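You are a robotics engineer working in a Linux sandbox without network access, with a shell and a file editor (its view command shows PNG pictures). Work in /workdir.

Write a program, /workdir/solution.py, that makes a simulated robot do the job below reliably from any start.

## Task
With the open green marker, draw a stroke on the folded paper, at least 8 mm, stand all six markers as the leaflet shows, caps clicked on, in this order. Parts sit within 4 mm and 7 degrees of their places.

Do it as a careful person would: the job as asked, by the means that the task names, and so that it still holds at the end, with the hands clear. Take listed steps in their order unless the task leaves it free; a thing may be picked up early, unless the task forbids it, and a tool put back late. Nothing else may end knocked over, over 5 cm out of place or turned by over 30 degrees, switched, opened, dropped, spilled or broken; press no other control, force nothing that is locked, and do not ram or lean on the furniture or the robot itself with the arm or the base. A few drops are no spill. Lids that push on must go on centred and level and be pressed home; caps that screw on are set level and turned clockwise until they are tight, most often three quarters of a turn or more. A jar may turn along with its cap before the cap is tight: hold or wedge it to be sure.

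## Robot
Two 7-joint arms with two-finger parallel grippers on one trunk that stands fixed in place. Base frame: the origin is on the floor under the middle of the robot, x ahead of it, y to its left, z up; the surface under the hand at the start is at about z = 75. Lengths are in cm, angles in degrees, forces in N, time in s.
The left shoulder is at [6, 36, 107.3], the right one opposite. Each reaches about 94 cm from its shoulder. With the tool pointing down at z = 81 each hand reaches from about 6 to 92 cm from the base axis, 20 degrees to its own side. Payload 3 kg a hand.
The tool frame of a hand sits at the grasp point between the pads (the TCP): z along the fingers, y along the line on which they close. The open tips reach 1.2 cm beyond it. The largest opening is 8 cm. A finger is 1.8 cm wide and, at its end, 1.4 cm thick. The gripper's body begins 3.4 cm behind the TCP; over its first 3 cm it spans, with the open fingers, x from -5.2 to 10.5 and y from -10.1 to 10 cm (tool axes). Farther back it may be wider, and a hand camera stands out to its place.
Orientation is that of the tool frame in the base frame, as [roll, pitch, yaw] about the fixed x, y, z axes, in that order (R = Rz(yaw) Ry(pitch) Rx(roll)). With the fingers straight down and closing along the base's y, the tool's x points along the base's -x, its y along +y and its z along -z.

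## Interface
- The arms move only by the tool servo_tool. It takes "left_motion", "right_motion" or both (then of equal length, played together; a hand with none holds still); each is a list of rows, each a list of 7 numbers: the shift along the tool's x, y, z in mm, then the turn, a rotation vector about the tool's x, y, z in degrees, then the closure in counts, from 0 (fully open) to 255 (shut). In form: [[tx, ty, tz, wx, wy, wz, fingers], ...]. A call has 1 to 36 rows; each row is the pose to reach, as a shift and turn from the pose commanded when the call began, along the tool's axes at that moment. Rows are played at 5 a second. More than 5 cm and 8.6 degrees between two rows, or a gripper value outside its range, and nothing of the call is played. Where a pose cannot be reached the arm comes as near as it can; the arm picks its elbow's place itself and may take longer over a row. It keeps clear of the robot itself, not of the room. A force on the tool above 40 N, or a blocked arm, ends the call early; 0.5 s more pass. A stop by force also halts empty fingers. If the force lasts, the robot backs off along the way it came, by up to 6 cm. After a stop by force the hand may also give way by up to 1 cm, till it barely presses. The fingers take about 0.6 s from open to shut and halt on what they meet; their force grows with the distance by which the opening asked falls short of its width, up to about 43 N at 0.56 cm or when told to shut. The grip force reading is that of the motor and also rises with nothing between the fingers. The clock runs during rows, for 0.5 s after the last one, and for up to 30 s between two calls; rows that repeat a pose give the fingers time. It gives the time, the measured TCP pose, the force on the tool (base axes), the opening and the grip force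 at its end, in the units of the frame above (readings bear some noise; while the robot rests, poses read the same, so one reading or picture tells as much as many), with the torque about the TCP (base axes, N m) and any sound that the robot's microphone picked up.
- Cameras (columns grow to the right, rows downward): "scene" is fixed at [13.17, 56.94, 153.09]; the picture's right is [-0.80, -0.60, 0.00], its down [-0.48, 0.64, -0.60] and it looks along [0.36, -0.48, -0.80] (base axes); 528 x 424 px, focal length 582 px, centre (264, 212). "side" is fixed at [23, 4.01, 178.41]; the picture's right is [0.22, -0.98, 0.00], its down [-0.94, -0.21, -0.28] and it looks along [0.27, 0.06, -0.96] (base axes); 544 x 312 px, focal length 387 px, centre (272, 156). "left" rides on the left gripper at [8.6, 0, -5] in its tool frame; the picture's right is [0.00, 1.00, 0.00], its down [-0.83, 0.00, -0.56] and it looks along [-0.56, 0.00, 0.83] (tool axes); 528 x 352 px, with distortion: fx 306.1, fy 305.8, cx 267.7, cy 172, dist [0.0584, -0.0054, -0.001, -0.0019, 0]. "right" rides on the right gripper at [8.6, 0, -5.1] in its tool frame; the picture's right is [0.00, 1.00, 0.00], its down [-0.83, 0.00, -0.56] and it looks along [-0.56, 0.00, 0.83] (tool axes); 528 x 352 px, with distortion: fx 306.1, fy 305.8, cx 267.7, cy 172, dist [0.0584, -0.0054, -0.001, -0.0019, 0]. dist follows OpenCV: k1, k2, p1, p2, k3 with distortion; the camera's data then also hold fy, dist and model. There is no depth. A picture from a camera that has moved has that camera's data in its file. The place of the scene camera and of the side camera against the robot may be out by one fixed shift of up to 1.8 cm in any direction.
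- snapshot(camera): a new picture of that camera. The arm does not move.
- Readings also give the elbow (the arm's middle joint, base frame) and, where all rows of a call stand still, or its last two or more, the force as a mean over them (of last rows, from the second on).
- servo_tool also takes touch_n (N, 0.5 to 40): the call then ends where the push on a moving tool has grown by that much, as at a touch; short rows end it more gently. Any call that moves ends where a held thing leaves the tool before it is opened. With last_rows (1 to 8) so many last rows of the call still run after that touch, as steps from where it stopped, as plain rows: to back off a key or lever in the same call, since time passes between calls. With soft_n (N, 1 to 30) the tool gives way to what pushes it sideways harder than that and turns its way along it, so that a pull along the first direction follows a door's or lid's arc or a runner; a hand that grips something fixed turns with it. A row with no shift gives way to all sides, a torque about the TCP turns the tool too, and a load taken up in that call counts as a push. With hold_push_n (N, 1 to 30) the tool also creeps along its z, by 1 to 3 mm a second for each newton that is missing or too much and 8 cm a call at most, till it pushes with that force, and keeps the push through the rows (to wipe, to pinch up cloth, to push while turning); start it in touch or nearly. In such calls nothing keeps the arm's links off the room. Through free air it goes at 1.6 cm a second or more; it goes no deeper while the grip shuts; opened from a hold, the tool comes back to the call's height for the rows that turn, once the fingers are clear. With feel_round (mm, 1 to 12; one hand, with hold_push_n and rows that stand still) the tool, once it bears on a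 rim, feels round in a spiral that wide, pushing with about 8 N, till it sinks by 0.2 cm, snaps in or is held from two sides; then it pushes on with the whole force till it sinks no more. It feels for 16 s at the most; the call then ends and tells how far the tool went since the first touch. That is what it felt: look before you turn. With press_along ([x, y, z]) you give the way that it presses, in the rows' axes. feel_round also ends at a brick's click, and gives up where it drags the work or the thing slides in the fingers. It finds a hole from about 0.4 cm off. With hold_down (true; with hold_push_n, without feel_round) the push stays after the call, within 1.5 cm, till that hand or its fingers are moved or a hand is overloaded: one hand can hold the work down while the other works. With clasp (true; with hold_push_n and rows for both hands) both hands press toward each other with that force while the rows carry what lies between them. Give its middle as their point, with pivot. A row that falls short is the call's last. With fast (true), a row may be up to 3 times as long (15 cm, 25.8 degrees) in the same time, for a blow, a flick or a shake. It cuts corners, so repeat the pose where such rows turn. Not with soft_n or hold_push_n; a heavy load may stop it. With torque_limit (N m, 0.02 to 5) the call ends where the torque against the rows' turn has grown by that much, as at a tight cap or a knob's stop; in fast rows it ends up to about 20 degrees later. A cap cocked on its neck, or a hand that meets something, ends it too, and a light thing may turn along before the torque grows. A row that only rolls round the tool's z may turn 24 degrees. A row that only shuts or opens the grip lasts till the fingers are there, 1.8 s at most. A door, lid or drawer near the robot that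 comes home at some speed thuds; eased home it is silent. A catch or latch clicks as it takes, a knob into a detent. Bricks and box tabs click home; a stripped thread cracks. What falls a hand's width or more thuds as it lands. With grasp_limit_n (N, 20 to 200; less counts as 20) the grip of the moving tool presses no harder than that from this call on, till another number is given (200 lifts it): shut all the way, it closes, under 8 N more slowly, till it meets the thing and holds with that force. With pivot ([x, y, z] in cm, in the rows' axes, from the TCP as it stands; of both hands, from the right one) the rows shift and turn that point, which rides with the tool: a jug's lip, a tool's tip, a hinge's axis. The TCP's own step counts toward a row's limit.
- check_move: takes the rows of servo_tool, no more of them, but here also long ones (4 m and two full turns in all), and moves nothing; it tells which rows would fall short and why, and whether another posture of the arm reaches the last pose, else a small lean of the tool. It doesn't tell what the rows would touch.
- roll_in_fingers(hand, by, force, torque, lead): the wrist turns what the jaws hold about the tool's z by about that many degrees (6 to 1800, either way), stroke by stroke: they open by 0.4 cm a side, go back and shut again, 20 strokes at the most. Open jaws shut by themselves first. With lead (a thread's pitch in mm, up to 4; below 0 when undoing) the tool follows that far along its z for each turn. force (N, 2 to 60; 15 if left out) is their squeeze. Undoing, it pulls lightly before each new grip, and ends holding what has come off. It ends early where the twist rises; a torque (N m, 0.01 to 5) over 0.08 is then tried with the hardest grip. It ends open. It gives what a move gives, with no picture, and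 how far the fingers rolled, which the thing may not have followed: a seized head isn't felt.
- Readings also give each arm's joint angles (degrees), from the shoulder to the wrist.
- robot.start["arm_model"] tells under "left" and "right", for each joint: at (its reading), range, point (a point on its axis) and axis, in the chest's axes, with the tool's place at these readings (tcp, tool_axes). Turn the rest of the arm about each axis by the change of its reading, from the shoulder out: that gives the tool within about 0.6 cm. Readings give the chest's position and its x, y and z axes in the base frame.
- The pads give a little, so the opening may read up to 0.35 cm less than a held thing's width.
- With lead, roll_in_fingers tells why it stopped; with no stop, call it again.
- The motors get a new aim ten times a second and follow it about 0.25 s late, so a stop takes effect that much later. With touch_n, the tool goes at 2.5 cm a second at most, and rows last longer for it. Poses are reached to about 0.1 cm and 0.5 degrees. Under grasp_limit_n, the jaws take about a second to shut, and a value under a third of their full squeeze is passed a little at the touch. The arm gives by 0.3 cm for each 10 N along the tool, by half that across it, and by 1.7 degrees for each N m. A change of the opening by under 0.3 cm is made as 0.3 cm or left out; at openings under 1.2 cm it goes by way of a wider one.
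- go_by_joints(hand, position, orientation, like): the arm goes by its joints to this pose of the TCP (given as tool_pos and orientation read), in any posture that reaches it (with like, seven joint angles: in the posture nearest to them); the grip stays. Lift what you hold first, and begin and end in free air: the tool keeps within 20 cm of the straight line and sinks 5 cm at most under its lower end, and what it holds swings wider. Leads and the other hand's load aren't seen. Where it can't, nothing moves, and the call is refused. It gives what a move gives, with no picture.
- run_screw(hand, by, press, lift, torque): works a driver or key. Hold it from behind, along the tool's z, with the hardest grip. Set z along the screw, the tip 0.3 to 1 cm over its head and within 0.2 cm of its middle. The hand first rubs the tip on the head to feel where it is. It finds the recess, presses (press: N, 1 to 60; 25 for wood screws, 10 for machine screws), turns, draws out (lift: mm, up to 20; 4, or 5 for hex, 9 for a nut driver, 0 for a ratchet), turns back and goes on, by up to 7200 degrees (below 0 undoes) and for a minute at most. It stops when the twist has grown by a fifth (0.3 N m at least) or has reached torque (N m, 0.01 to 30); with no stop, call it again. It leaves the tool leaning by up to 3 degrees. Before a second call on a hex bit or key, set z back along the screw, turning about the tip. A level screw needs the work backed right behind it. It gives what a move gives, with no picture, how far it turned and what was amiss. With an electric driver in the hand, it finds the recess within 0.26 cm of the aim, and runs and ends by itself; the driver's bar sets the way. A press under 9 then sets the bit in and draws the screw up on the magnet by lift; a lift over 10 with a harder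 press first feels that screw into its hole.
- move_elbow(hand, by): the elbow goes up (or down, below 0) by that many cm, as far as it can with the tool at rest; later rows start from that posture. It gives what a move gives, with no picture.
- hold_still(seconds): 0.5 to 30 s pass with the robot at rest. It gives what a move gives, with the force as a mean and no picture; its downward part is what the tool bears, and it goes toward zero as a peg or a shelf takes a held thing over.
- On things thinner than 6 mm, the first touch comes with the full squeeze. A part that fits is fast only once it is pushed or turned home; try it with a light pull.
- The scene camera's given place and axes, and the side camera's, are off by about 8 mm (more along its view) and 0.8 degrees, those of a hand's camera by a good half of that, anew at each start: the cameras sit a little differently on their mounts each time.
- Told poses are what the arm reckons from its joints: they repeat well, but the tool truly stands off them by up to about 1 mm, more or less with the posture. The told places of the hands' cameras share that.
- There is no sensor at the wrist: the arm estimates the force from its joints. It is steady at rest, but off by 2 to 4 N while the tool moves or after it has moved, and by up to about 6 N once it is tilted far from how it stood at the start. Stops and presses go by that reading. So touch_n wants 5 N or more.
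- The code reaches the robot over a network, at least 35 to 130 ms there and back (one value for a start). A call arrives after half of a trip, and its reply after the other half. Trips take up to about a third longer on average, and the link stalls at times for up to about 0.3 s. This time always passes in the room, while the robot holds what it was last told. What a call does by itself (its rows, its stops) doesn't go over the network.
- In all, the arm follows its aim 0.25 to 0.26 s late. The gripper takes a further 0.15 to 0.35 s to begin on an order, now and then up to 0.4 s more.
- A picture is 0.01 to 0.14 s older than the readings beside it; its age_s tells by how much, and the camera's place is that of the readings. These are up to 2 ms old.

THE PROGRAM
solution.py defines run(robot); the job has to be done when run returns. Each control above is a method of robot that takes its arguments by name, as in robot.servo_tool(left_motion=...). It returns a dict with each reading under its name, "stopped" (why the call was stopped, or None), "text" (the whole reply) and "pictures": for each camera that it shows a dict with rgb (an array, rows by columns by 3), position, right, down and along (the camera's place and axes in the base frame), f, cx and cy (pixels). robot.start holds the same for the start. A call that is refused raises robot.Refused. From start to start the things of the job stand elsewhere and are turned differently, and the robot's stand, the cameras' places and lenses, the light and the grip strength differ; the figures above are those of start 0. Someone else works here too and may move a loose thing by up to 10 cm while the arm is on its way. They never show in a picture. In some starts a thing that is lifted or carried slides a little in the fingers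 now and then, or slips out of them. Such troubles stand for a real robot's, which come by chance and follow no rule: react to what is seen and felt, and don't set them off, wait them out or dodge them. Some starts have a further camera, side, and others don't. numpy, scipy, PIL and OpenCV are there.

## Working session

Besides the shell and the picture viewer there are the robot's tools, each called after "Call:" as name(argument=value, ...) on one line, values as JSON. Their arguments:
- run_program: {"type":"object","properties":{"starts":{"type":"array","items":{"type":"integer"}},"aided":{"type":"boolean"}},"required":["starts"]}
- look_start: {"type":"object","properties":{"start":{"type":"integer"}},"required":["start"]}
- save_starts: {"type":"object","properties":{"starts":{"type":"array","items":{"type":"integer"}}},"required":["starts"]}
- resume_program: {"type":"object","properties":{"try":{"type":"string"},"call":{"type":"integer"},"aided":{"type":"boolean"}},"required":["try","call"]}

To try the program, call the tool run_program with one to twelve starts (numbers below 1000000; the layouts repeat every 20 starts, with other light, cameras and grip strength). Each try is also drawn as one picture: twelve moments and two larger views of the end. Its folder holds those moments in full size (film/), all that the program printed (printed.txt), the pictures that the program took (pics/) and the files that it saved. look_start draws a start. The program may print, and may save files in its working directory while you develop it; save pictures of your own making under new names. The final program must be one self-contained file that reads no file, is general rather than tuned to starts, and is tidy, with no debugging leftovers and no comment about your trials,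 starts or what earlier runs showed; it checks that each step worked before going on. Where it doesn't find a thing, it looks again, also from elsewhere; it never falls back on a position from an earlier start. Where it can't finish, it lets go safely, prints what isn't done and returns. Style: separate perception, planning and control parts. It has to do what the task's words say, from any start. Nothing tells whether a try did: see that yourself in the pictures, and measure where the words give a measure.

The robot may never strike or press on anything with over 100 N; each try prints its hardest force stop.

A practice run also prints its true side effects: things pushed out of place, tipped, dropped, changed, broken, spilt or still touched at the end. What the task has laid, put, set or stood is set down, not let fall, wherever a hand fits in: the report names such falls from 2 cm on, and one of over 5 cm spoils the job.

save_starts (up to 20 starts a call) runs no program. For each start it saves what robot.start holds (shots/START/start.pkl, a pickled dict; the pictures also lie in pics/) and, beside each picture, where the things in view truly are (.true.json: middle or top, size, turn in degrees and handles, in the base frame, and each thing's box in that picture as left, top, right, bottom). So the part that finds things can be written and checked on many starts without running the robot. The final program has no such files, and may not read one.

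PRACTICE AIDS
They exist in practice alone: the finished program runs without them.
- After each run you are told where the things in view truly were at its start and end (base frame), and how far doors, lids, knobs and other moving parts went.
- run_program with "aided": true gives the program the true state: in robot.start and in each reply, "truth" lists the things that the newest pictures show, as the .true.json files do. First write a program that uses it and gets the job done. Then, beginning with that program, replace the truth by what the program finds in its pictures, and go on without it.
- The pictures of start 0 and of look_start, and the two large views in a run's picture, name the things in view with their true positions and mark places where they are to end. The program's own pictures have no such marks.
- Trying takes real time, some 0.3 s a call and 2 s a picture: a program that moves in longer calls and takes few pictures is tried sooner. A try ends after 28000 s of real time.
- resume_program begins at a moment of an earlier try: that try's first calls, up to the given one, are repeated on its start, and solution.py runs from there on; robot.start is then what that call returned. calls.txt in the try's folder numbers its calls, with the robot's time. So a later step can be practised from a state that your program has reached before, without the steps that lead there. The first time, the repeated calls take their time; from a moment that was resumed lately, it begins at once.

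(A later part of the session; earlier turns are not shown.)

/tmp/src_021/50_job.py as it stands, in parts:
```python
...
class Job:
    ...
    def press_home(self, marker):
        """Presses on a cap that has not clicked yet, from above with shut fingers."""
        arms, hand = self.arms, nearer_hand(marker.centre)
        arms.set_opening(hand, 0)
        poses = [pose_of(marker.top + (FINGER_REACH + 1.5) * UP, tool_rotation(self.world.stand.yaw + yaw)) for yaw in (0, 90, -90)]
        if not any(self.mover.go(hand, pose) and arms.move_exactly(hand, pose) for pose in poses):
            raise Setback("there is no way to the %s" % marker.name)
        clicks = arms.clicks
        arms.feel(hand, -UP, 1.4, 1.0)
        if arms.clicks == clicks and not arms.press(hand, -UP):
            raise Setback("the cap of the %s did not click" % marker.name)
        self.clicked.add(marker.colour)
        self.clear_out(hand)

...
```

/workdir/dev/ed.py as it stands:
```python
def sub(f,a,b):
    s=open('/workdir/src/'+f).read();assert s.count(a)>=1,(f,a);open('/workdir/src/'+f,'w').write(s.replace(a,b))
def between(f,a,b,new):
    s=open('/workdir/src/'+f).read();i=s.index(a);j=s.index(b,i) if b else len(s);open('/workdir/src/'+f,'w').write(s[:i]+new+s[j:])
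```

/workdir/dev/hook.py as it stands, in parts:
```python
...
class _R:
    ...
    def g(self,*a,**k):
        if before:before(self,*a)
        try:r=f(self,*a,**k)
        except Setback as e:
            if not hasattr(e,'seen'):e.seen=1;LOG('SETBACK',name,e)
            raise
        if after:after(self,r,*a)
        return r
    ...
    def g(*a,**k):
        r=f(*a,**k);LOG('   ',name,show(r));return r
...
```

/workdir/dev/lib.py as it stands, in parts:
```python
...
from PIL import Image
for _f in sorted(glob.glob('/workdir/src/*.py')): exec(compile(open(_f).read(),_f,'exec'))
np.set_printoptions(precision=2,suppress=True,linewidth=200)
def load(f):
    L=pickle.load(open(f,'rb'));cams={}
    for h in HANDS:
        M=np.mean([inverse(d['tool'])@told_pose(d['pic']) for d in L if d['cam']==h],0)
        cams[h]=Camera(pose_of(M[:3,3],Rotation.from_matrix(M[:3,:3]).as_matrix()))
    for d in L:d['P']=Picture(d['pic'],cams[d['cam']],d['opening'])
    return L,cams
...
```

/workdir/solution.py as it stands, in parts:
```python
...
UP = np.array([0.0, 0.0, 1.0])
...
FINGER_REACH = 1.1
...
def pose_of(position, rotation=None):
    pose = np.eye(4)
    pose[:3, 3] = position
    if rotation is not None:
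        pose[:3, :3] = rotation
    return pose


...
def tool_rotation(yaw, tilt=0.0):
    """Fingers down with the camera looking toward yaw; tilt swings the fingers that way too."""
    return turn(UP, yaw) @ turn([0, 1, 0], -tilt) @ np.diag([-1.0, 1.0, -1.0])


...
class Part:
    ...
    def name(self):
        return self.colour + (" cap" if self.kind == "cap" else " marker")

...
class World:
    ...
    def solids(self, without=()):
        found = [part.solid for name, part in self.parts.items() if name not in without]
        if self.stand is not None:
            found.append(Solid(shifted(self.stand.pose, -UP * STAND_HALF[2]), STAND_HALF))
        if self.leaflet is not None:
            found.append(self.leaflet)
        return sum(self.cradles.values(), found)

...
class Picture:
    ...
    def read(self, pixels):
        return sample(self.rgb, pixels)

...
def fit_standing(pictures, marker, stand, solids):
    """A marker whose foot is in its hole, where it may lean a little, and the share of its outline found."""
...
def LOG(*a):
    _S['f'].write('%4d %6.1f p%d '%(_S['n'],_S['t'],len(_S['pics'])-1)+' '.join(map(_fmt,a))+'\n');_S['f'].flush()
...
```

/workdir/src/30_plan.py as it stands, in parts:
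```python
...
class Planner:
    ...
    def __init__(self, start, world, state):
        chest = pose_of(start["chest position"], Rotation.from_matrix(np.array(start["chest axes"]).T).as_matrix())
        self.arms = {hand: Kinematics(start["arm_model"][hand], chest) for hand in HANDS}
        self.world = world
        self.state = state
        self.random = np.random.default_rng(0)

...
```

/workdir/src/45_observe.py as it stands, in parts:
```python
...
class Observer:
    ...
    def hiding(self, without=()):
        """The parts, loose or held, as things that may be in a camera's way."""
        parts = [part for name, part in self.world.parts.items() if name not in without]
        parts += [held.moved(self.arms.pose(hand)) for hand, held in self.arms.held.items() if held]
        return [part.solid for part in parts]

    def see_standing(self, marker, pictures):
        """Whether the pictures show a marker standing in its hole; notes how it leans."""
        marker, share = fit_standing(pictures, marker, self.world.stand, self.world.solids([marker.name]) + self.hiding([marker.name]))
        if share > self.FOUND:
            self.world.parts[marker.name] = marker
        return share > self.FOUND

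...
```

```bash
cd /workdir && python3 - <<'E'
import numpy as np,glob
np.set_printoptions(suppress=True,linewidth=200)
for f in glob.glob('runs/032_*/swings.txt'):
    R=np.array([[float(v) for v in l.split()[2:]] for l in open(f)])
    for r in R[np.abs(R[:,9:16]-R[:,16:23]).max(1)>8]:print(r[9:16].round(),(r[16:23]-r[9:16]).round())
E
cat > dev/build.sh <<'E'
#!/bin/bash
cd /workdir
python3 - "$@" <<'P'
import glob,sys,re
parts=[open(f).read().strip('\n') for f in sorted(glob.glob('src/*.py'))+sys.argv[1:]]
s='\n\n\n'.join(parts)+'\n'
if len(sys.argv)==1:s=re.sub(r'(?m)^ *LOG\(.*\n','',s)
open('solution.py','w').write(s)
P
python3 -c "import ast;ast.parse(open('/workdir/solution.py').read())" && wc -l solution.py
E
dev/build.sh; grep -n "LOG\|truth\|open(\|pickle\|print(" solution.py; awk 'length>130' solution.py | wc -l; python3 - <<'E'
import ast,re,builtins,symtable
s=open('/workdir/solution.py').read();t=ast.parse(s)
loads={n.id for n in ast.walk(t) if isinstance(n,ast.Name) and isinstance(n.ctx,ast.Load)}|{n.attr for n in ast.walk(t) if isinstance(n,ast.Attribute) and isinstance(n.ctx,ast.Load)}
for n in ast.walk(t):
    if isinstance(n,(ast.FunctionDef,ast.ClassDef)) and n.name not in loads and not n.name.startswith('__'):print('unused def',n.name)
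    if isinstance(n,ast.Attribute) and isinstance(n.ctx,ast.Store) and n.attr not in loads:print('unused attr',n.attr)
    if isinstance(n,ast.Name) and isinstance(n.ctx,ast.Store) and n.id not in loads and n.id!='_':print('unused name',n.id,n.lineno)
    if isinstance(n,ast.alias) and (n.asname or n.name) not in loads:print('unused import',n.name)
    if isinstance(n,ast.FunctionDef):
        l={m.id for m in ast.walk(n) if isinstance(m,ast.Name) and isinstance(m.ctx,ast.Load)}
        for v in {m.id for m in ast.walk(n) if isinstance(m,ast.Name) and isinstance(m.ctx,ast.Store)}|{a.arg for a in n.args.args}:
            if v not in l and v not in('_','self'):print('unused local',n.name,v)
top=symtable.symtable(s,'s','exec');G={x.get_name() for x in top.get_symbols() if x.is_assigned() or x.is_imported() or x.is_namespace()}
def walk(tb):
    for x in tb.get_symbols():
        if x.is_global() and x.get_name() not in G and not hasattr(builtins,x.get_name()):print('undefined',tb.get_name(),x.get_name())
    for c in tb.get_children():walk(c)
walk(top)
E
```

```text
[ 33.  -3.   6. 146. -80.  28.  -2.] [ 10.  -0. -10.   0.   0.   0.  -0.]
[  13.    3.    7.  158.    6.   28. -120.] [-9.  0.  9. -0. -1.  0.  1.]
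[  30.    1.   20.  153. -100.   70.  -22.] [-11.   0.  11.   0.  -0.   0.   0.]
[ -4.   3.  30. 133.  -8.  60. -57.] [ 8. -0. -8.  0.  0.  0. -0.]
[-24.  -2.  37. 143.  38.  40. -73.] [ 17.   0. -17.   0.  -1.  -0.   1.]
[-30.   1.  43. 138.  91.  34.  78.] [ 22.  -0. -22.   0.   0.   0.   0.]
2315 solution.py
2271:                print("Setback:", trouble)
2315:    print("Not done: " + ", ".join(undone) if undone else "The stroke is drawn and all six markers stand capped.")
2
unused def run
undefined top self
```

```bash
cd /workdir && awk 'length>130{print NR": "$0}' solution.py; python3 - <<'E'
exec(open('/workdir/dev/ed.py').read())
sub('45_observe.py','''        marker, share = fit_standing(pictures, marker, self.world.stand, self.world.solids([marker.name]) + self.hiding([marker.name]))
''','''        solids = self.world.solids([marker.name]) + self.hiding([marker.name])
        marker, share = fit_standing(pictures, marker, self.world.stand, solids)
''')
sub('50_job.py','''        poses = [pose_of(marker.top + (FINGER_REACH + 1.5) * UP, tool_rotation(self.world.stand.yaw + yaw)) for yaw in (0, 90, -90)]
''','''        over = marker.top + (FINGER_REACH + 1.5) * UP
        poses = [pose_of(over, tool_rotation(self.world.stand.yaw + yaw)) for yaw in (0, 90, -90)]
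''')
E
dev/build.sh; python3 -c "import solution"; cp solution.py /tmp/final_a.py; md5sum solution.py
```

```text
1821:         marker, share = fit_standing(pictures, marker, self.world.stand, self.world.solids([marker.name]) + self.hiding([marker.name]))
2252:         poses = [pose_of(marker.top + (FINGER_REACH + 1.5) * UP, tool_rotation(self.world.stand.yaw + yaw)) for yaw in (0, 90, -90)]
2317 solution.py
7c47c57d048a02b5f233073b5aa705eb  solution.py
```

Call:
run_program(starts=[2000,2121,2242,2363,2484,2505,2626,2747,2868,2989])

```text
start 2000: the program ran to its end; ended at 1270 s after 873 calls; force stops 0; side effects: none; picture: runs/033_start2000/film.png
truly, at the start (base frame, cm): open green marker middle [42.4, 22.0, 77.5], turned -90.0 degrees; folded paper middle [42.0, 1.1, 76.0], its own corners [[35.7, 4.7, 75.9], [35.7, -2.4, 76.1], [48.1, -2.7, 76.1], [48.1, 5.0, 75.9]], 40% lying open; open black marker middle [42.4, 27.5, 77.5], turned -90.0 degrees; open blue marker middle [42.4, -31.0, 77.5], turned -90.0 degrees; open red marker middle [42.4, -25.5, 77.5], turned -90.0 degrees; open orange marker middle [42.4, 33.0, 77.5], turned -90.0 degrees; capped purple marker middle [42.7, -20.0, 77.5], turned -90.0 degrees; loose black cap middle [59.3, -20.7, 76.7], turned 59.0 degrees; loose blue cap middle [60.9, 27.9, 76.7], turned 30.0 degrees; loose red cap middle [59.3, 22.3, 76.7], turned -40.0 degrees; loose green cap middle [57.0, -25.5, 77.6], turned -90.0 degrees; loose orange cap middle [59.2, -28.6, 76.7], turned 79.0 degrees; marker stand middle [58.0, 1.0, 78.0], turned -90.0 degrees; trying board middle [49.0, 1.0, 76.3], turned -90.0 degrees; marker stand leaflet middle [84.1, 10.4, 88.3], turned -94.0 degrees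; small whiteboard middle [68.5, 55.0, 75.4], turned -87.0 degrees
truly, at the end (base frame, cm): open green marker middle [58.7, -1.3, 84.0], turned -90.0 degrees; folded paper middle [42.0, 1.1, 76.0], its own corners [[35.7, 4.7, 75.9], [35.7, -2.4, 76.1], [48.1, -2.7, 76.1], [48.1, 5.0, 75.9]], 40% lying open; open black marker middle [58.7, 12.2, 84.0], turned -91.0 degrees; open blue marker middle [58.7, 7.7, 84.0], turned -90.0 degrees; open red marker middle [58.7, 3.2, 84.0], turned -90.0 degrees; open orange marker middle [58.6, -5.8, 84.0], turned -90.0 degrees; capped purple marker middle [58.6, -10.3, 84.3], turned -90.0 degrees; loose black cap middle [58.7, 12.2, 89.9], turned -165.0 degrees; loose blue cap middle [58.7, 7.7, 89.9], turned 164.0 degrees; loose red cap middle [58.7, 3.2, 89.9], turned 166.0 degrees; loose green cap middle [58.7, -1.3, 89.9], turned -61.0 degrees; loose orange cap middle [58.6, -5.8, 89.9], turned -165.0 degrees
The stroke is drawn and all six markers stand capped.

start 2121: the program ran to its end; ended at 1290 s after 913 calls; force stops 0; side effects: none; picture: runs/033_start2121/film.png
truly, at the start (base frame, cm): open green marker middle [42.4, 12.0, 77.5], turned -90.0 degrees; folded paper middle [42.0, -8.9, 76.0], its own corners [[35.7, -5.3, 75.9], [35.7, -12.4, 76.1], [48.1, -12.7, 76.1], [48.1, -5.0, 75.9]], 40% lying open; open black marker middle [42.4, 17.5, 77.5], turned -90.0 degrees; open blue marker middle [42.4, -41.0, 77.5], turned -90.0 degrees; open red marker middle [42.4, -35.5, 77.5], turned -90.0 degrees; open orange marker middle [42.4, 23.0, 77.5], turned -90.0 degrees; capped purple marker middle [42.8, -30.0, 77.5], turned -90.0 degrees; loose black cap middle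 [47.9, -27.1, 76.7], turned -78.0 degrees; loose blue cap middle [56.7, 24.1, 76.7], turned -30.0 degrees; loose red cap middle [59.7, 11.8, 76.7], turned -18.0 degrees; loose green cap middle [55.2, -32.1, 76.7], turned -4.0 degrees; loose orange cap middle [57.7, -43.5, 76.7], turned -15.0 degrees; marker stand middle [58.0, -9.0, 78.0], turned -90.0 degrees; marker stand leaflet middle [79.6, -2.1, 88.3], turned -93.0 degrees; trying board middle [49.0, -9.0, 76.3], turned -90.0 degrees
truly, at the end (base frame, cm): open green marker middle [58.5, -11.3, 84.0], turned -89.0 degrees; folded paper middle [42.0, -8.9, 76.0], its own corners [[35.7, -5.3, 75.9], [35.7, -12.4, 76.1], [48.1, -12.7, 76.1], [48.1, -5.1, 75.9]], 40% lying open; open black marker middle [58.5, 2.2, 84.0], turned -89.0 degrees; open blue marker middle [58.6, -2.2, 84.0], turned -90.0 degrees; open red marker middle [58.6, -6.7, 84.0], turned -90.0 degrees; open orange marker middle [58.6, -15.7, 84.0], turned -90.0 degrees; capped purple marker middle [58.6, -20.3, 84.3], turned -96.0 degrees; loose black cap middle [58.5, 2.2, 89.9], turned -162.0 degrees; loose blue cap middle [58.6, -2.2, 89.9], turned 165.0 degrees; loose red cap middle [58.6, -6.7, 89.9], turned 165.0 degrees; loose green cap middle [58.5, -11.3, 89.9], turned -165.0 degrees; loose orange cap middle [58.6, -15.7, 89.9], turned -169.0 degrees; small whiteboard middle [68.5, 45.0, 75.4], turned -87.0 degrees
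truly, parts that move: top desk drawer slides from 0 (shut) to 340 (open) mm: 0 at the start, 0 to 0 on the way, 0 at the end; left cabinet drawer slides from 0 (shut) to 330 (open) mm: 0 at the start, 0 to 0 on the way, 0 at the end
The stroke is drawn and all six markers stand capped.

start 2242: the program ran to its end; ended at 1400 s after 955 calls; force stops 0; side effects: none; picture: runs/033_start2242/film.png
truly, at the start (base frame, cm): open green marker middle [42.4, 17.0, 77.5], turned -90.0 degrees; folded paper middle [42.0, -3.9, 76.0], its own corners [[35.7, -0.3, 75.9], [35.7, -7.4, 76.1], [48.1, -7.7, 76.1], [48.1, 0.0, 75.9]], 40% lying open; open black marker middle [42.4, 22.5, 77.5], turned -90.0 degrees; open blue marker middle [42.4, -36.0, 77.5], turned -90.0 degrees; open red marker middle [42.4, -30.5, 77.5], turned -90.0 degrees; open orange marker middle [42.4, 28.0, 77.5], turned -90.0 degrees; capped purple marker middle [42.8, -25.0, 77.5], turned -90.0 degrees; loose black cap middle [51.3, -20.1, 76.7], turned -2.0 degrees; loose blue cap middle [61.1, 24.4, 76.7], turned -20.0 degrees; loose red cap middle [54.8, 16.1, 76.7], turned -14.0 degrees; loose green cap middle [59.6, -31.9, 76.7], turned 13.0 degrees; loose orange cap middle [47.8, -39.6, 76.7], turned -84.0 degrees; marker stand middle [58.0, -4.0, 78.0], turned -90.0 degrees; trying board middle [49.0, -4.0, 76.3], turned -90.0 degrees; marker stand leaflet middle [78.6, 4.0, 88.3], turned -84.0 degrees
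truly, at the end (base frame, cm): open green marker middle [58.7, -6.2, 84.0], turned -89.0 degrees; folded paper middle [42.0, -3.9, 76.0], its own corners [[35.7, -0.3, 75.9], [35.7, -7.4, 76.1], [48.1, -7.7, 76.1], [48.1, 0.0, 75.9]], 40% lying open; open black marker middle [58.6, 7.3, 84.0], turned -90.0 degrees; open blue marker middle [58.7, 2.8, 84.0], turned -90.0 degrees; open red marker middle [58.6, -1.8, 84.0], turned -90.0 degrees; open orange marker middle [58.6, -10.7, 84.0], turned -90.0 degrees; capped purple marker middle [58.7, -15.2, 84.3], turned -90.0 degrees; loose black cap middle [58.6, 7.3, 89.9], turned -166.0 degrees; loose blue cap middle [58.7, 2.8, 89.9], turned -167.0 degrees; loose red cap middle [58.6, -1.8, 89.9], turned 162.0 degrees; loose green cap middle [58.7, -6.2, 89.9], turned 162.0 degrees; loose orange cap middle [58.6, -10.7, 89.9], turned -164.0 degrees
truly, parts that move: top desk drawer slides from 0 (shut) to 340 (open) mm: 0 at the start, 0 to 0 on the way, 0 at the end
The stroke is drawn and all six markers stand capped.

start 2363: the program ran to its end; ended at 1325 s after 913 calls; force stops 0; side effects: none; picture: runs/033_start2363/film.png
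truly, at the start (base frame, cm): open green marker middle [47.4, 7.0, 77.5], turned -90.0 degrees; folded paper middle [47.0, -13.9, 76.0], its own corners [[40.7, -10.3, 75.9], [40.7, -17.4, 76.1], [53.1, -17.7, 76.1], [53.1, -10.0, 75.9]], 40% lying open; open black marker middle [47.4, 12.5, 77.5], turned -90.0 degrees; open blue marker middle [47.4, -46.0, 77.5], turned -90.0 degrees; open red marker middle [47.4, -40.5, 77.5], turned -90.0 degrees; open orange marker middle [47.4, 18.0, 77.5], turned -90.0 degrees; capped purple marker middle [47.7, -35.0, 77.5], turned -90.0 degrees; loose black cap middle [58.8, -34.3, 76.7], turned 14.0 degrees; loose blue cap middle [60.0, 12.8, 76.7], turned 33.0 degrees; loose red cap middle [65.9, 7.5, 76.7], turned 87.0 degrees; loose green cap middle [58.6, -43.6, 76.7], turned 20.0 degrees; loose orange cap middle [60.9, -48.5, 76.7], turned 62.0 degrees; marker stand leaflet middle [86.4, 0.1, 88.3], turned -78.0 degrees; small whiteboard middle [73.5, 40.0, 75.4], turned -87.0 degrees; marker stand middle [63.0, -14.0, 78.0], turned -90.0 degrees; trying board middle [54.0, -14.0, 76.3], turned -90.0 degrees
truly, at the end (base frame, cm): open green marker middle [63.7, -16.3, 84.0], turned -90.0 degrees; folded paper middle [46.9, -13.9, 76.0], its own corners [[40.6, -10.3, 75.9], [40.7, -17.4, 76.1], [53.0, -17.7, 76.1], [53.0, -10.0, 75.9]], 39% lying open; open black marker middle [63.6, -2.7, 84.0], turned -90.0 degrees; open blue marker middle [63.6, -7.2, 84.0], turned -90.0 degrees; open red marker middle [63.7, -11.7, 84.0], turned -90.0 degrees; open orange marker middle [63.5, -20.7, 84.0], turned -90.0 degrees; capped purple marker middle [63.6, -25.3, 84.3], turned -96.0 degrees; loose black cap middle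 [63.6, -2.7, 89.9], turned 161.0 degrees; loose blue cap middle [63.6, -7.2, 89.9], turned -165.0 degrees; loose red cap middle [63.7, -11.7, 89.9], turned -165.0 degrees; loose green cap middle [63.7, -16.3, 89.9], turned 160.0 degrees; loose orange cap middle [63.5, -20.7, 89.9], turned 156.0 degrees
truly, parts that move: plus key slides from 0 (shut) to 2 (open) mm: -0 at the start, -0 to -0 on the way, -0 at the end
The stroke is drawn and all six markers stand capped.

start 2484: the program ran to its end; ended at 1284 s after 901 calls; force stops 0; side effects: none; picture: runs/033_start2484/film.png
truly, at the start (base frame, cm): open green marker middle [57.4, 17.0, 77.5], turned -90.0 degrees; folded paper middle [57.0, -3.9, 76.0], its own corners [[50.7, -0.3, 75.9], [50.7, -7.4, 76.1], [63.1, -7.7, 76.1], [63.1, -0.1, 75.9]], 40% lying open; open black marker middle [57.4, 22.5, 77.5], turned -90.0 degrees; open blue marker middle [57.4, -36.0, 77.5], turned -90.0 degrees; open red marker middle [57.4, -30.5, 77.5], turned -90.0 degrees; open orange marker middle [57.4, 28.0, 77.5], turned -90.0 degrees; capped purple marker middle [57.7, -25.0, 77.5], turned -90.0 degrees; loose black cap middle [68.3, -28.9, 76.7], turned -82.0 degrees; loose blue cap middle [69.5, 20.2, 76.7], turned 47.0 degrees; loose red cap middle [70.4, 12.4, 76.7], turned -21.0 degrees; loose green cap middle [66.6, -34.0, 76.7], turned -83.0 degrees; loose orange cap middle [75.6, -39.0, 76.7], turned -21.0 degrees; trying board middle [64.0, -4.0, 76.3], turned -90.0 degrees; marker stand middle [73.0, -4.0, 78.0], turned -90.0 degrees
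truly, at the end (base frame, cm): open green marker middle [73.7, -6.2, 84.0], turned -90.0 degrees; folded paper middle [57.0, -3.9, 76.0], its own corners [[50.7, -0.3, 75.9], [50.7, -7.4, 76.1], [63.1, -7.7, 76.1], [63.1, -0.1, 75.9]], 40% lying open; open black marker middle [73.5, 7.3, 84.0], turned -90.0 degrees; open blue marker middle [73.6, 2.8, 84.0], turned -90.0 degrees; open red marker middle [73.5, -1.7, 84.0], turned -87.0 degrees; open orange marker middle [73.5, -10.8, 84.0], turned -87.0 degrees; capped purple marker middle [73.6, -15.2, 84.3], turned -90.0 degrees; loose black cap middle [73.5, 7.3, 89.9], turned 150.0 degrees; loose blue cap middle [73.6, 2.8, 89.9], turned -167.0 degrees; loose red cap middle [73.5, -1.7, 89.9], turned -165.0 degrees; loose green cap middle [73.7, -6.2, 89.9], turned 164.0 degrees; loose orange cap middle [73.5, -10.8, 89.9], turned 149.0 degrees
The stroke is drawn and all six markers stand capped.

start 2505: the program ran to its end; ended at 1242 s after 871 calls; force stops 0; side effects: none; picture: runs/033_start2505/film.png
truly, at the start (base frame, cm): open green marker middle [52.4, 22.0, 77.5], turned -90.0 degrees; folded paper middle [52.0, 1.1, 76.0], its own corners [[45.7, 4.7, 75.9], [45.7, -2.4, 76.1], [58.1, -2.7, 76.1], [58.1, 5.0, 75.9]], 40% lying open; open black marker middle [52.4, 27.5, 77.5], turned -90.0 degrees; open blue marker middle [52.4, -31.0, 77.5], turned -90.0 degrees; open red marker middle [52.4, -25.5, 77.5], turned -90.0 degrees; open orange marker middle [52.4, 33.0, 77.5], turned -90.0 degrees; capped purple marker middle [52.8, -20.0, 77.5], turned -90.0 degrees; loose black cap middle [67.3, -18.2, 76.7], turned 1.0 degrees; loose blue cap middle [67.0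, 30.5, 77.6], turned -90.0 degrees; loose red cap middle [71.2, 24.1, 76.7], turned -72.0 degrees; loose green cap middle [67.0, -25.5, 77.6], turned -90.0 degrees; loose orange cap middle [62.3, -29.0, 76.7], turned 40.0 degrees; marker stand middle [68.0, 1.0, 78.0], turned -90.0 degrees; trying board middle [59.0, 1.0, 76.3], turned -90.0 degrees
truly, at the end (base frame, cm): open green marker middle [68.6, -1.2, 84.0], turned -90.0 degrees; folded paper middle [52.0, 1.0, 76.0], its own corners [[45.6, 4.7, 75.9], [45.7, -2.5, 76.1], [58.1, -2.8, 76.1], [58.0, 4.9, 75.9]], 39% lying open; open black marker middle [68.6, 12.2, 84.0], turned -84.0 degrees; open blue marker middle [68.6, 7.8, 84.0], turned -91.0 degrees; open red marker middle [68.7, 3.2, 84.0], turned -90.0 degrees; open orange marker middle [68.7, -5.8, 84.0], turned -90.0 degrees; capped purple marker middle [68.7, -10.3, 84.3], turned -90.0 degrees; loose black cap middle [68.6, 12.2, 89.9], turned 162.0 degrees; loose blue cap middle [68.6, 7.8, 89.9], turned -149.0 degrees; loose red cap middle [68.7, 3.2, 89.9], turned 166.0 degrees; loose green cap middle [68.6, -1.2, 89.9], turned -60.0 degrees; loose orange cap middle [68.7, -5.8, 89.9], turned -165.0 degrees
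truly, parts that move: plus key slides from 0 (shut) to 2 (open) mm: -0 at the start, -0 to -0 on the way, -0 at the end
The stroke is drawn and all six markers stand capped.

start 2626: the program ran to its end; ended at 1303 s after 879 calls; force stops 0; side effects: none; picture: runs/033_start2626/film.png
truly, at the start (base frame, cm): open green marker middle [42.4, 22.0, 77.5], turned -90.0 degrees; folded paper middle [42.0, 1.1, 76.0], its own corners [[35.7, 4.7, 75.9], [35.7, -2.4, 76.1], [48.1, -2.7, 76.1], [48.1, 5.0, 75.9]], 40% lying open; open black marker middle [42.4, 27.5, 77.5], turned -90.0 degrees; open blue marker middle [42.4, -31.0, 77.5], turned -90.0 degrees; open red marker middle [42.4, -25.5, 77.5], turned -90.0 degrees; open orange marker middle [42.4, 33.0, 77.5], turned -90.0 degrees; capped purple marker middle [42.7, -20.0, 77.5], turned -90.0 degrees; loose black cap middle [50.8, -15.0, 76.7], turned 82.0 degrees; loose blue cap middle [55.9, 34.3, 76.7], turned -58.0 degrees; loose red cap middle [57.8, 20.8, 76.7], turned -22.0 degrees; loose green cap middle [59.7, -27.7, 76.7], turned -91.0 degrees; loose orange cap middle [52.0, -32.3, 76.7], turned -16.0 degrees; marker stand middle [58.0, 1.0, 78.0], turned -90.0 degrees; trying board middle [49.0, 1.0, 76.3], turned -90.0 degrees; marker stand leaflet middle [78.7, 13.3, 88.3], turned -85.0 degrees
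truly, at the end (base frame, cm): open green marker middle [58.7, -1.3, 84.0], turned -90.0 degrees; folded paper middle [41.9, 1.0, 76.0], its own corners [[35.6, 4.7, 75.9], [35.6, -2.5, 76.1], [48.0, -2.8, 76.1], [48.0, 4.9, 75.9]], 38% lying open; open black marker middle [58.6, 12.2, 84.0], turned -90.0 degrees; open blue marker middle [58.5, 7.8, 84.0], turned -90.0 degrees; open red marker middle [58.7, 3.2, 84.0], turned -90.0 degrees; open orange marker middle [58.7, -5.7, 84.0], turned -90.0 degrees; capped purple marker middle [58.7, -10.3, 84.3], turned -90.0 degrees; loose black cap middle [58.6, 12.2, 89.9], turned 165.0 degrees; loose blue cap middle [58.5, 7.8, 89.9], turned 169.0 degrees; loose red cap middle [58.7, 3.2, 89.9], turned 168.0 degrees; loose green cap middle [58.7, -1.3, 89.9], turned -166.0 degrees; loose orange cap middle [58.7, -5.7, 89.9], turned -165.0 degrees
The stroke is drawn and all six markers stand capped.

start 2747: the program ran to its end; ended at 1327 s after 902 calls; force stops 0; side effects: none; picture: runs/033_start2747/film.png
truly, at the start (base frame, cm): open green marker middle [52.4, 27.0, 77.5], turned -90.0 degrees; folded paper middle [52.0, 6.1, 76.0], its own corners [[45.7, 9.7, 75.9], [45.7, 2.6, 76.1], [58.1, 2.3, 76.1], [58.1, 10.0, 75.9]], 40% lying open; open black marker middle [52.4, 32.5, 77.5], turned -90.0 degrees; open blue marker middle [52.4, -26.0, 77.5], turned -90.0 degrees; open red marker middle [52.4, -20.5, 77.5], turned -90.0 degrees; open orange marker middle [52.4, 38.0, 77.5], turned -90.0 degrees; capped purple marker middle [52.8, -15.0, 77.5], turned -90.0 degrees; loose black cap middle [59.3, -9.8, 76.7], turned -17.0 degrees; loose blue cap middle [71.1, 34.1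, 76.7], turned -81.0 degrees; loose red cap middle [70.2, 24.8, 76.7], turned -48.0 degrees; loose green cap middle [63.8, -20.4, 76.7], turned 20.0 degrees; loose orange cap middle [67.4, -23.1, 76.7], turned 8.0 degrees; marker stand middle [68.0, 6.0, 78.0], turned -90.0 degrees; trying board middle [59.0, 6.0, 76.3], turned -90.0 degrees
truly, at the end (base frame, cm): open green marker middle [68.5, 3.8, 84.0], turned -90.0 degrees; folded paper middle [52.0, 6.1, 76.0], its own corners [[45.7, 9.7, 75.9], [45.7, 2.6, 76.1], [58.1, 2.3, 76.1], [58.1, 10.0, 75.9]], 40% lying open; open black marker middle [68.5, 17.3, 84.0], turned -84.0 degrees; open blue marker middle [68.6, 12.8, 84.0], turned -90.0 degrees; open red marker middle [68.6, 8.3, 84.0], turned -90.0 degrees; open orange marker middle [68.5, -0.7, 84.0], turned -89.0 degrees; capped purple marker middle [68.6, -5.2, 84.3], turned -90.0 degrees; loose black cap middle [68.5, 17.3, 89.9], turned 168.0 degrees; loose blue cap middle [68.6, 12.8, 89.9], turned 171.0 degrees; loose red cap middle [68.6, 8.3, 89.9], turned 168.0 degrees; loose green cap middle [68.5, 3.8, 89.9], turned -165.0 degrees; loose orange cap middle [68.5, -0.7, 89.9], turned 167.0 degrees
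The stroke is drawn and all six markers stand capped.

start 2868: the program ran to its end; ended at 1277 s after 898 calls; force stops 0; side effects: none; picture: runs/033_start2868/film.png
truly, at the start (base frame, cm): open green marker middle [42.4, 22.0, 77.5], turned -90.0 degrees; folded paper middle [42.0, 1.1, 76.0], its own corners [[35.7, 4.7, 75.9], [35.7, -2.4, 76.1], [48.1, -2.7, 76.1], [48.1, 5.0, 75.9]], 40% lying open; open black marker middle [42.4, 27.5, 77.5], turned -90.0 degrees; open blue marker middle [42.4, -31.0, 77.5], turned -90.0 degrees; open red marker middle [42.4, -25.5, 77.5], turned -90.0 degrees; open orange marker middle [42.4, 33.0, 77.5], turned -90.0 degrees; capped purple marker middle [42.7, -20.0, 77.5], turned -90.0 degrees; loose black cap middle [53.5, -17.1, 76.7], turned 53.0 degrees; loose blue cap middle [54.5, 27.2, 76.7], turned -39.0 degrees; loose red cap middle [61.2, 19.8, 76.7], turned 56.0 degrees; loose green cap middle [60.1, -26.5, 76.7], turned -77.0 degrees; loose orange cap middle [53.9, -28.8, 76.7], turned 20.0 degrees; marker stand leaflet middle [81.3, 10.6, 88.3], turned -90.0 degrees; small whiteboard middle [68.5, 55.0, 75.4], turned -87.0 degrees; marker stand middle [58.0, 1.0, 78.0], turned -90.0 degrees; trying board middle [49.0, 1.0, 76.3], turned -90.0 degrees
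truly, at the end (base frame, cm): open green marker middle [58.6, -1.2, 84.0], turned -90.0 degrees; folded paper middle [42.0, 1.1, 76.0], its own corners [[35.7, 4.7, 75.9], [35.7, -2.4, 76.1], [48.1, -2.7, 76.1], [48.1, 5.0, 75.9]], 40% lying open; open black marker middle [58.6, 12.3, 84.0], turned -90.0 degrees; open blue marker middle [58.6, 7.7, 84.0], turned -90.0 degrees; open red marker middle [58.7, 3.2, 84.0], turned -90.0 degrees; open orange marker middle [58.6, -5.7, 84.0], turned -90.0 degrees; capped purple marker middle [58.7, -10.2, 84.3], turned -90.0 degrees; loose black cap middle [58.6, 12.3, 89.9], turned -167.0 degrees; loose blue cap middle [58.6, 7.7, 89.9], turned 168.0 degrees; loose red cap middle [58.7, 3.2, 89.9], turned -166.0 degrees; loose green cap middle [58.6, -1.2, 89.9], turned 168.0 degrees; loose orange cap middle [58.6, -5.7, 89.9], turned -168.0 degrees
truly, parts that move: top desk drawer slides from 0 (shut) to 340 (open) mm: 0 at the start, 0 to 0 on the way, 0 at the end
The stroke is drawn and all six markers stand capped.

start 2989: the program ran to its end; ended at 1279 s after 884 calls; force stops 0; side effects: none; picture: runs/033_start2989/film.png
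truly, at the start (base frame, cm): open green marker middle [57.4, 17.0, 77.5], turned -90.0 degrees; folded paper middle [57.0, -3.9, 76.0], its own corners [[50.7, -0.3, 75.9], [50.7, -7.4, 76.1], [63.1, -7.7, 76.1], [63.1, 0.0, 75.9]], 40% lying open; open black marker middle [57.4, 22.5, 77.5], turned -90.0 degrees; open blue marker middle [57.4, -36.0, 77.5], turned -90.0 degrees; open red marker middle [57.4, -30.5, 77.5], turned -90.0 degrees; open orange marker middle [57.4, 28.0, 77.5], turned -90.0 degrees; capped purple marker middle [57.8, -25.0, 77.5], turned -90.0 degrees; loose black cap middle [64.7, -17.4, 76.7], turned -83.0 degrees; loose blue cap middle [73.6, 24.6, 76.7], turned -74.0 degrees; loose red cap middle [76.2, 20.7, 76.7], turned 42.0 degrees; loose green cap middle [75.1, -29.9, 76.7], turned -61.0 degrees; loose orange cap middle [69.3, -35.7, 76.7], turned 34.0 degrees; marker stand middle [73.0, -4.0, 78.0], turned -90.0 degrees; trying board middle [64.0, -4.0, 76.3], turned -90.0 degrees
truly, at the end (base frame, cm): open green marker middle [73.6, -6.3, 84.0], turned -90.0 degrees; folded paper middle [57.0, -3.9, 76.0], its own corners [[50.7, -0.3, 75.9], [50.7, -7.4, 76.1], [63.1, -7.7, 76.1], [63.1, 0.0, 75.9]], 40% lying open; open black marker middle [73.5, 7.2, 84.0], turned -90.0 degrees; open blue marker middle [73.5, 2.7, 84.0], turned -90.0 degrees; open red marker middle [73.6, -1.8, 84.0], turned -90.0 degrees; open orange marker middle [73.6, -10.7, 84.0], turned -90.0 degrees; capped purple marker middle [73.7, -15.2, 84.3], turned -96.0 degrees; loose black cap middle [73.5, 7.2, 89.9], turned 169.0 degrees; loose blue cap middle [73.5, 2.7, 89.9], turned 166.0 degrees; loose red cap middle [73.6, -1.8, 89.9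], turned 142.0 degrees; loose green cap middle [73.6, -6.3, 89.9], turned 166.0 degrees; loose orange cap middle [73.6, -10.7, 89.9], turned -172.0 degrees
truly, parts that move: top desk drawer slides from 0 (shut) to 340 (open) mm: 0 at the start, 0 to 0 on the way, 0 at the end
The stroke is drawn and all six markers stand capped.
```

```bash
cd /workdir && ls runs/033_start2000/pics | sed -n '1,4p;60,62p'; cat $(ls runs/033_start2000/pics/*left.json | sed -n 15p) | tr -d ' \n' | cut -c1-500; echo; cat > dev/strokes.py <<'E'
import sys,glob,json,cv2,numpy as np
from PIL import Image
ims=[]
for run in sorted(glob.glob('/workdir/runs/%s_start*'%sys.argv[1])):
    k=int(run.split('start')[-1]);c=None
    for f in glob.glob('/workdir/shots/%d/pics/*.true.json'%(k%20)):
        D=json.load(open(f));D=D if isinstance(D,list) else next(v for v in D.values() if isinstance(v,list))
        for t in D:
            if t['name']=='folded paper':c=np.array(t['centre'])
    u,v=np.meshgrid(np.arange(5,-5,-.04),np.arange(7.5,-7.5,-.04));G=np.stack([c[0]+v,c[1]+u,0*u+76.05],-1);best=None
    for f in sorted(glob.glob(run+'/pics/*.json')):
        d=json.load(open(f));im=None
        if 'left' not in f and 'right' not in f:continue
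        R=np.array([d['right'],d['down'],d['along']]);m=R@(c-d['position'])
        if m[2]<5 or abs(m[0]/m[2])>.65 or abs(m[1]/m[2])>.45:continue
        P=(G-d['position'])@R.T;x=P[...,:2]/P[...,2:];r2=(x**2).sum(-1,keepdims=True);k1,k2=d['dist'][:2]
        px=(x*(1+k1*r2+k2*r2*r2)*d['f']+[d['cx'],d['cy']]).astype('float32')
        im=cv2.remap(np.array(Image.open(f[:-5]+'.png').convert('RGB')),px,None,cv2.INTER_LINEAR)
        a=cv2.GaussianBlur(im.astype('float32'),(0,0),1.5)+3;g=np.log(a[...,1]/a[...,0]);inner=(abs(u)<2.5)&(abs(v)<5.5)
        mask=((g-np.median(g[inner])>.22)&inner).astype('uint8')
        S=[np.sort(cv2.minAreaRect(q)[1])*.04 for q in cv2.findContours(mask,0,1)[0]];S=[s for s in S if s[1]>.5]
        if len(S)==1 and S[0][0]<.8:
            score=np.log(a.mean(-1))[inner].std()+m[2]/200
            if best is None or score<best[0]:best=score,im,S[0],f
    print(k,best and (best[2].round(2),best[3].split('/')[-1]))
    im=best[1].copy() if best else np.zeros(u.shape+(3,),'uint8');cv2.putText(im,str(k),(4,14),0,.5,(255,255,0),1);cv2.line(im,(10,30),(10,50),(255,0,0),2);ims.append(im)
ims+=[ims[0]*0]*(-len(ims)%5)
Image.fromarray(np.vstack([np.hstack(ims[i:i+5]) for i in range(0,len(ims),5)])).save('/tmp/strokes.png')
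E
python3 dev/strokes.py 033
```

```text
000_left.json
000_left.png
000_right.json
000_right.png
127_left.png
131_left.json
131_left.png
{"position":[47.88,27.0,112.76],"right":[0.0013,1.0,-0.0052],"down":[0.9964,-0.0009,0.0853],"along":[0.0853,-0.0053,-0.9964],"f":306.1,"cx":267.7,"cy":172.0,"fy":305.8,"dist":[0.0584,-0.0054,-0.001,-0.0019,0],"model":"radial","age_s":0.049}

2000 (array([0.11, 1.88]), '464_right.json')
2121 (array([0.12, 1.76]), '197_left.json')
2242 (array([0.18, 2.28]), '186_left.json')
2363 (array([0.12, 1.88]), '875_right.json')
2484 (array([0.19, 1.88]), '182_left.json')
2505 (array([0.16, 2.04]), '407_left.json')
2626 (array([0.25, 2.52]), '184_left.json')
2747 (array([0.09, 1.76]), '864_right.json')
2868 (array([0.12, 1.96]), '843_right.json')
2989 (array([0.12, 2.  ]), '870_right.json')
```

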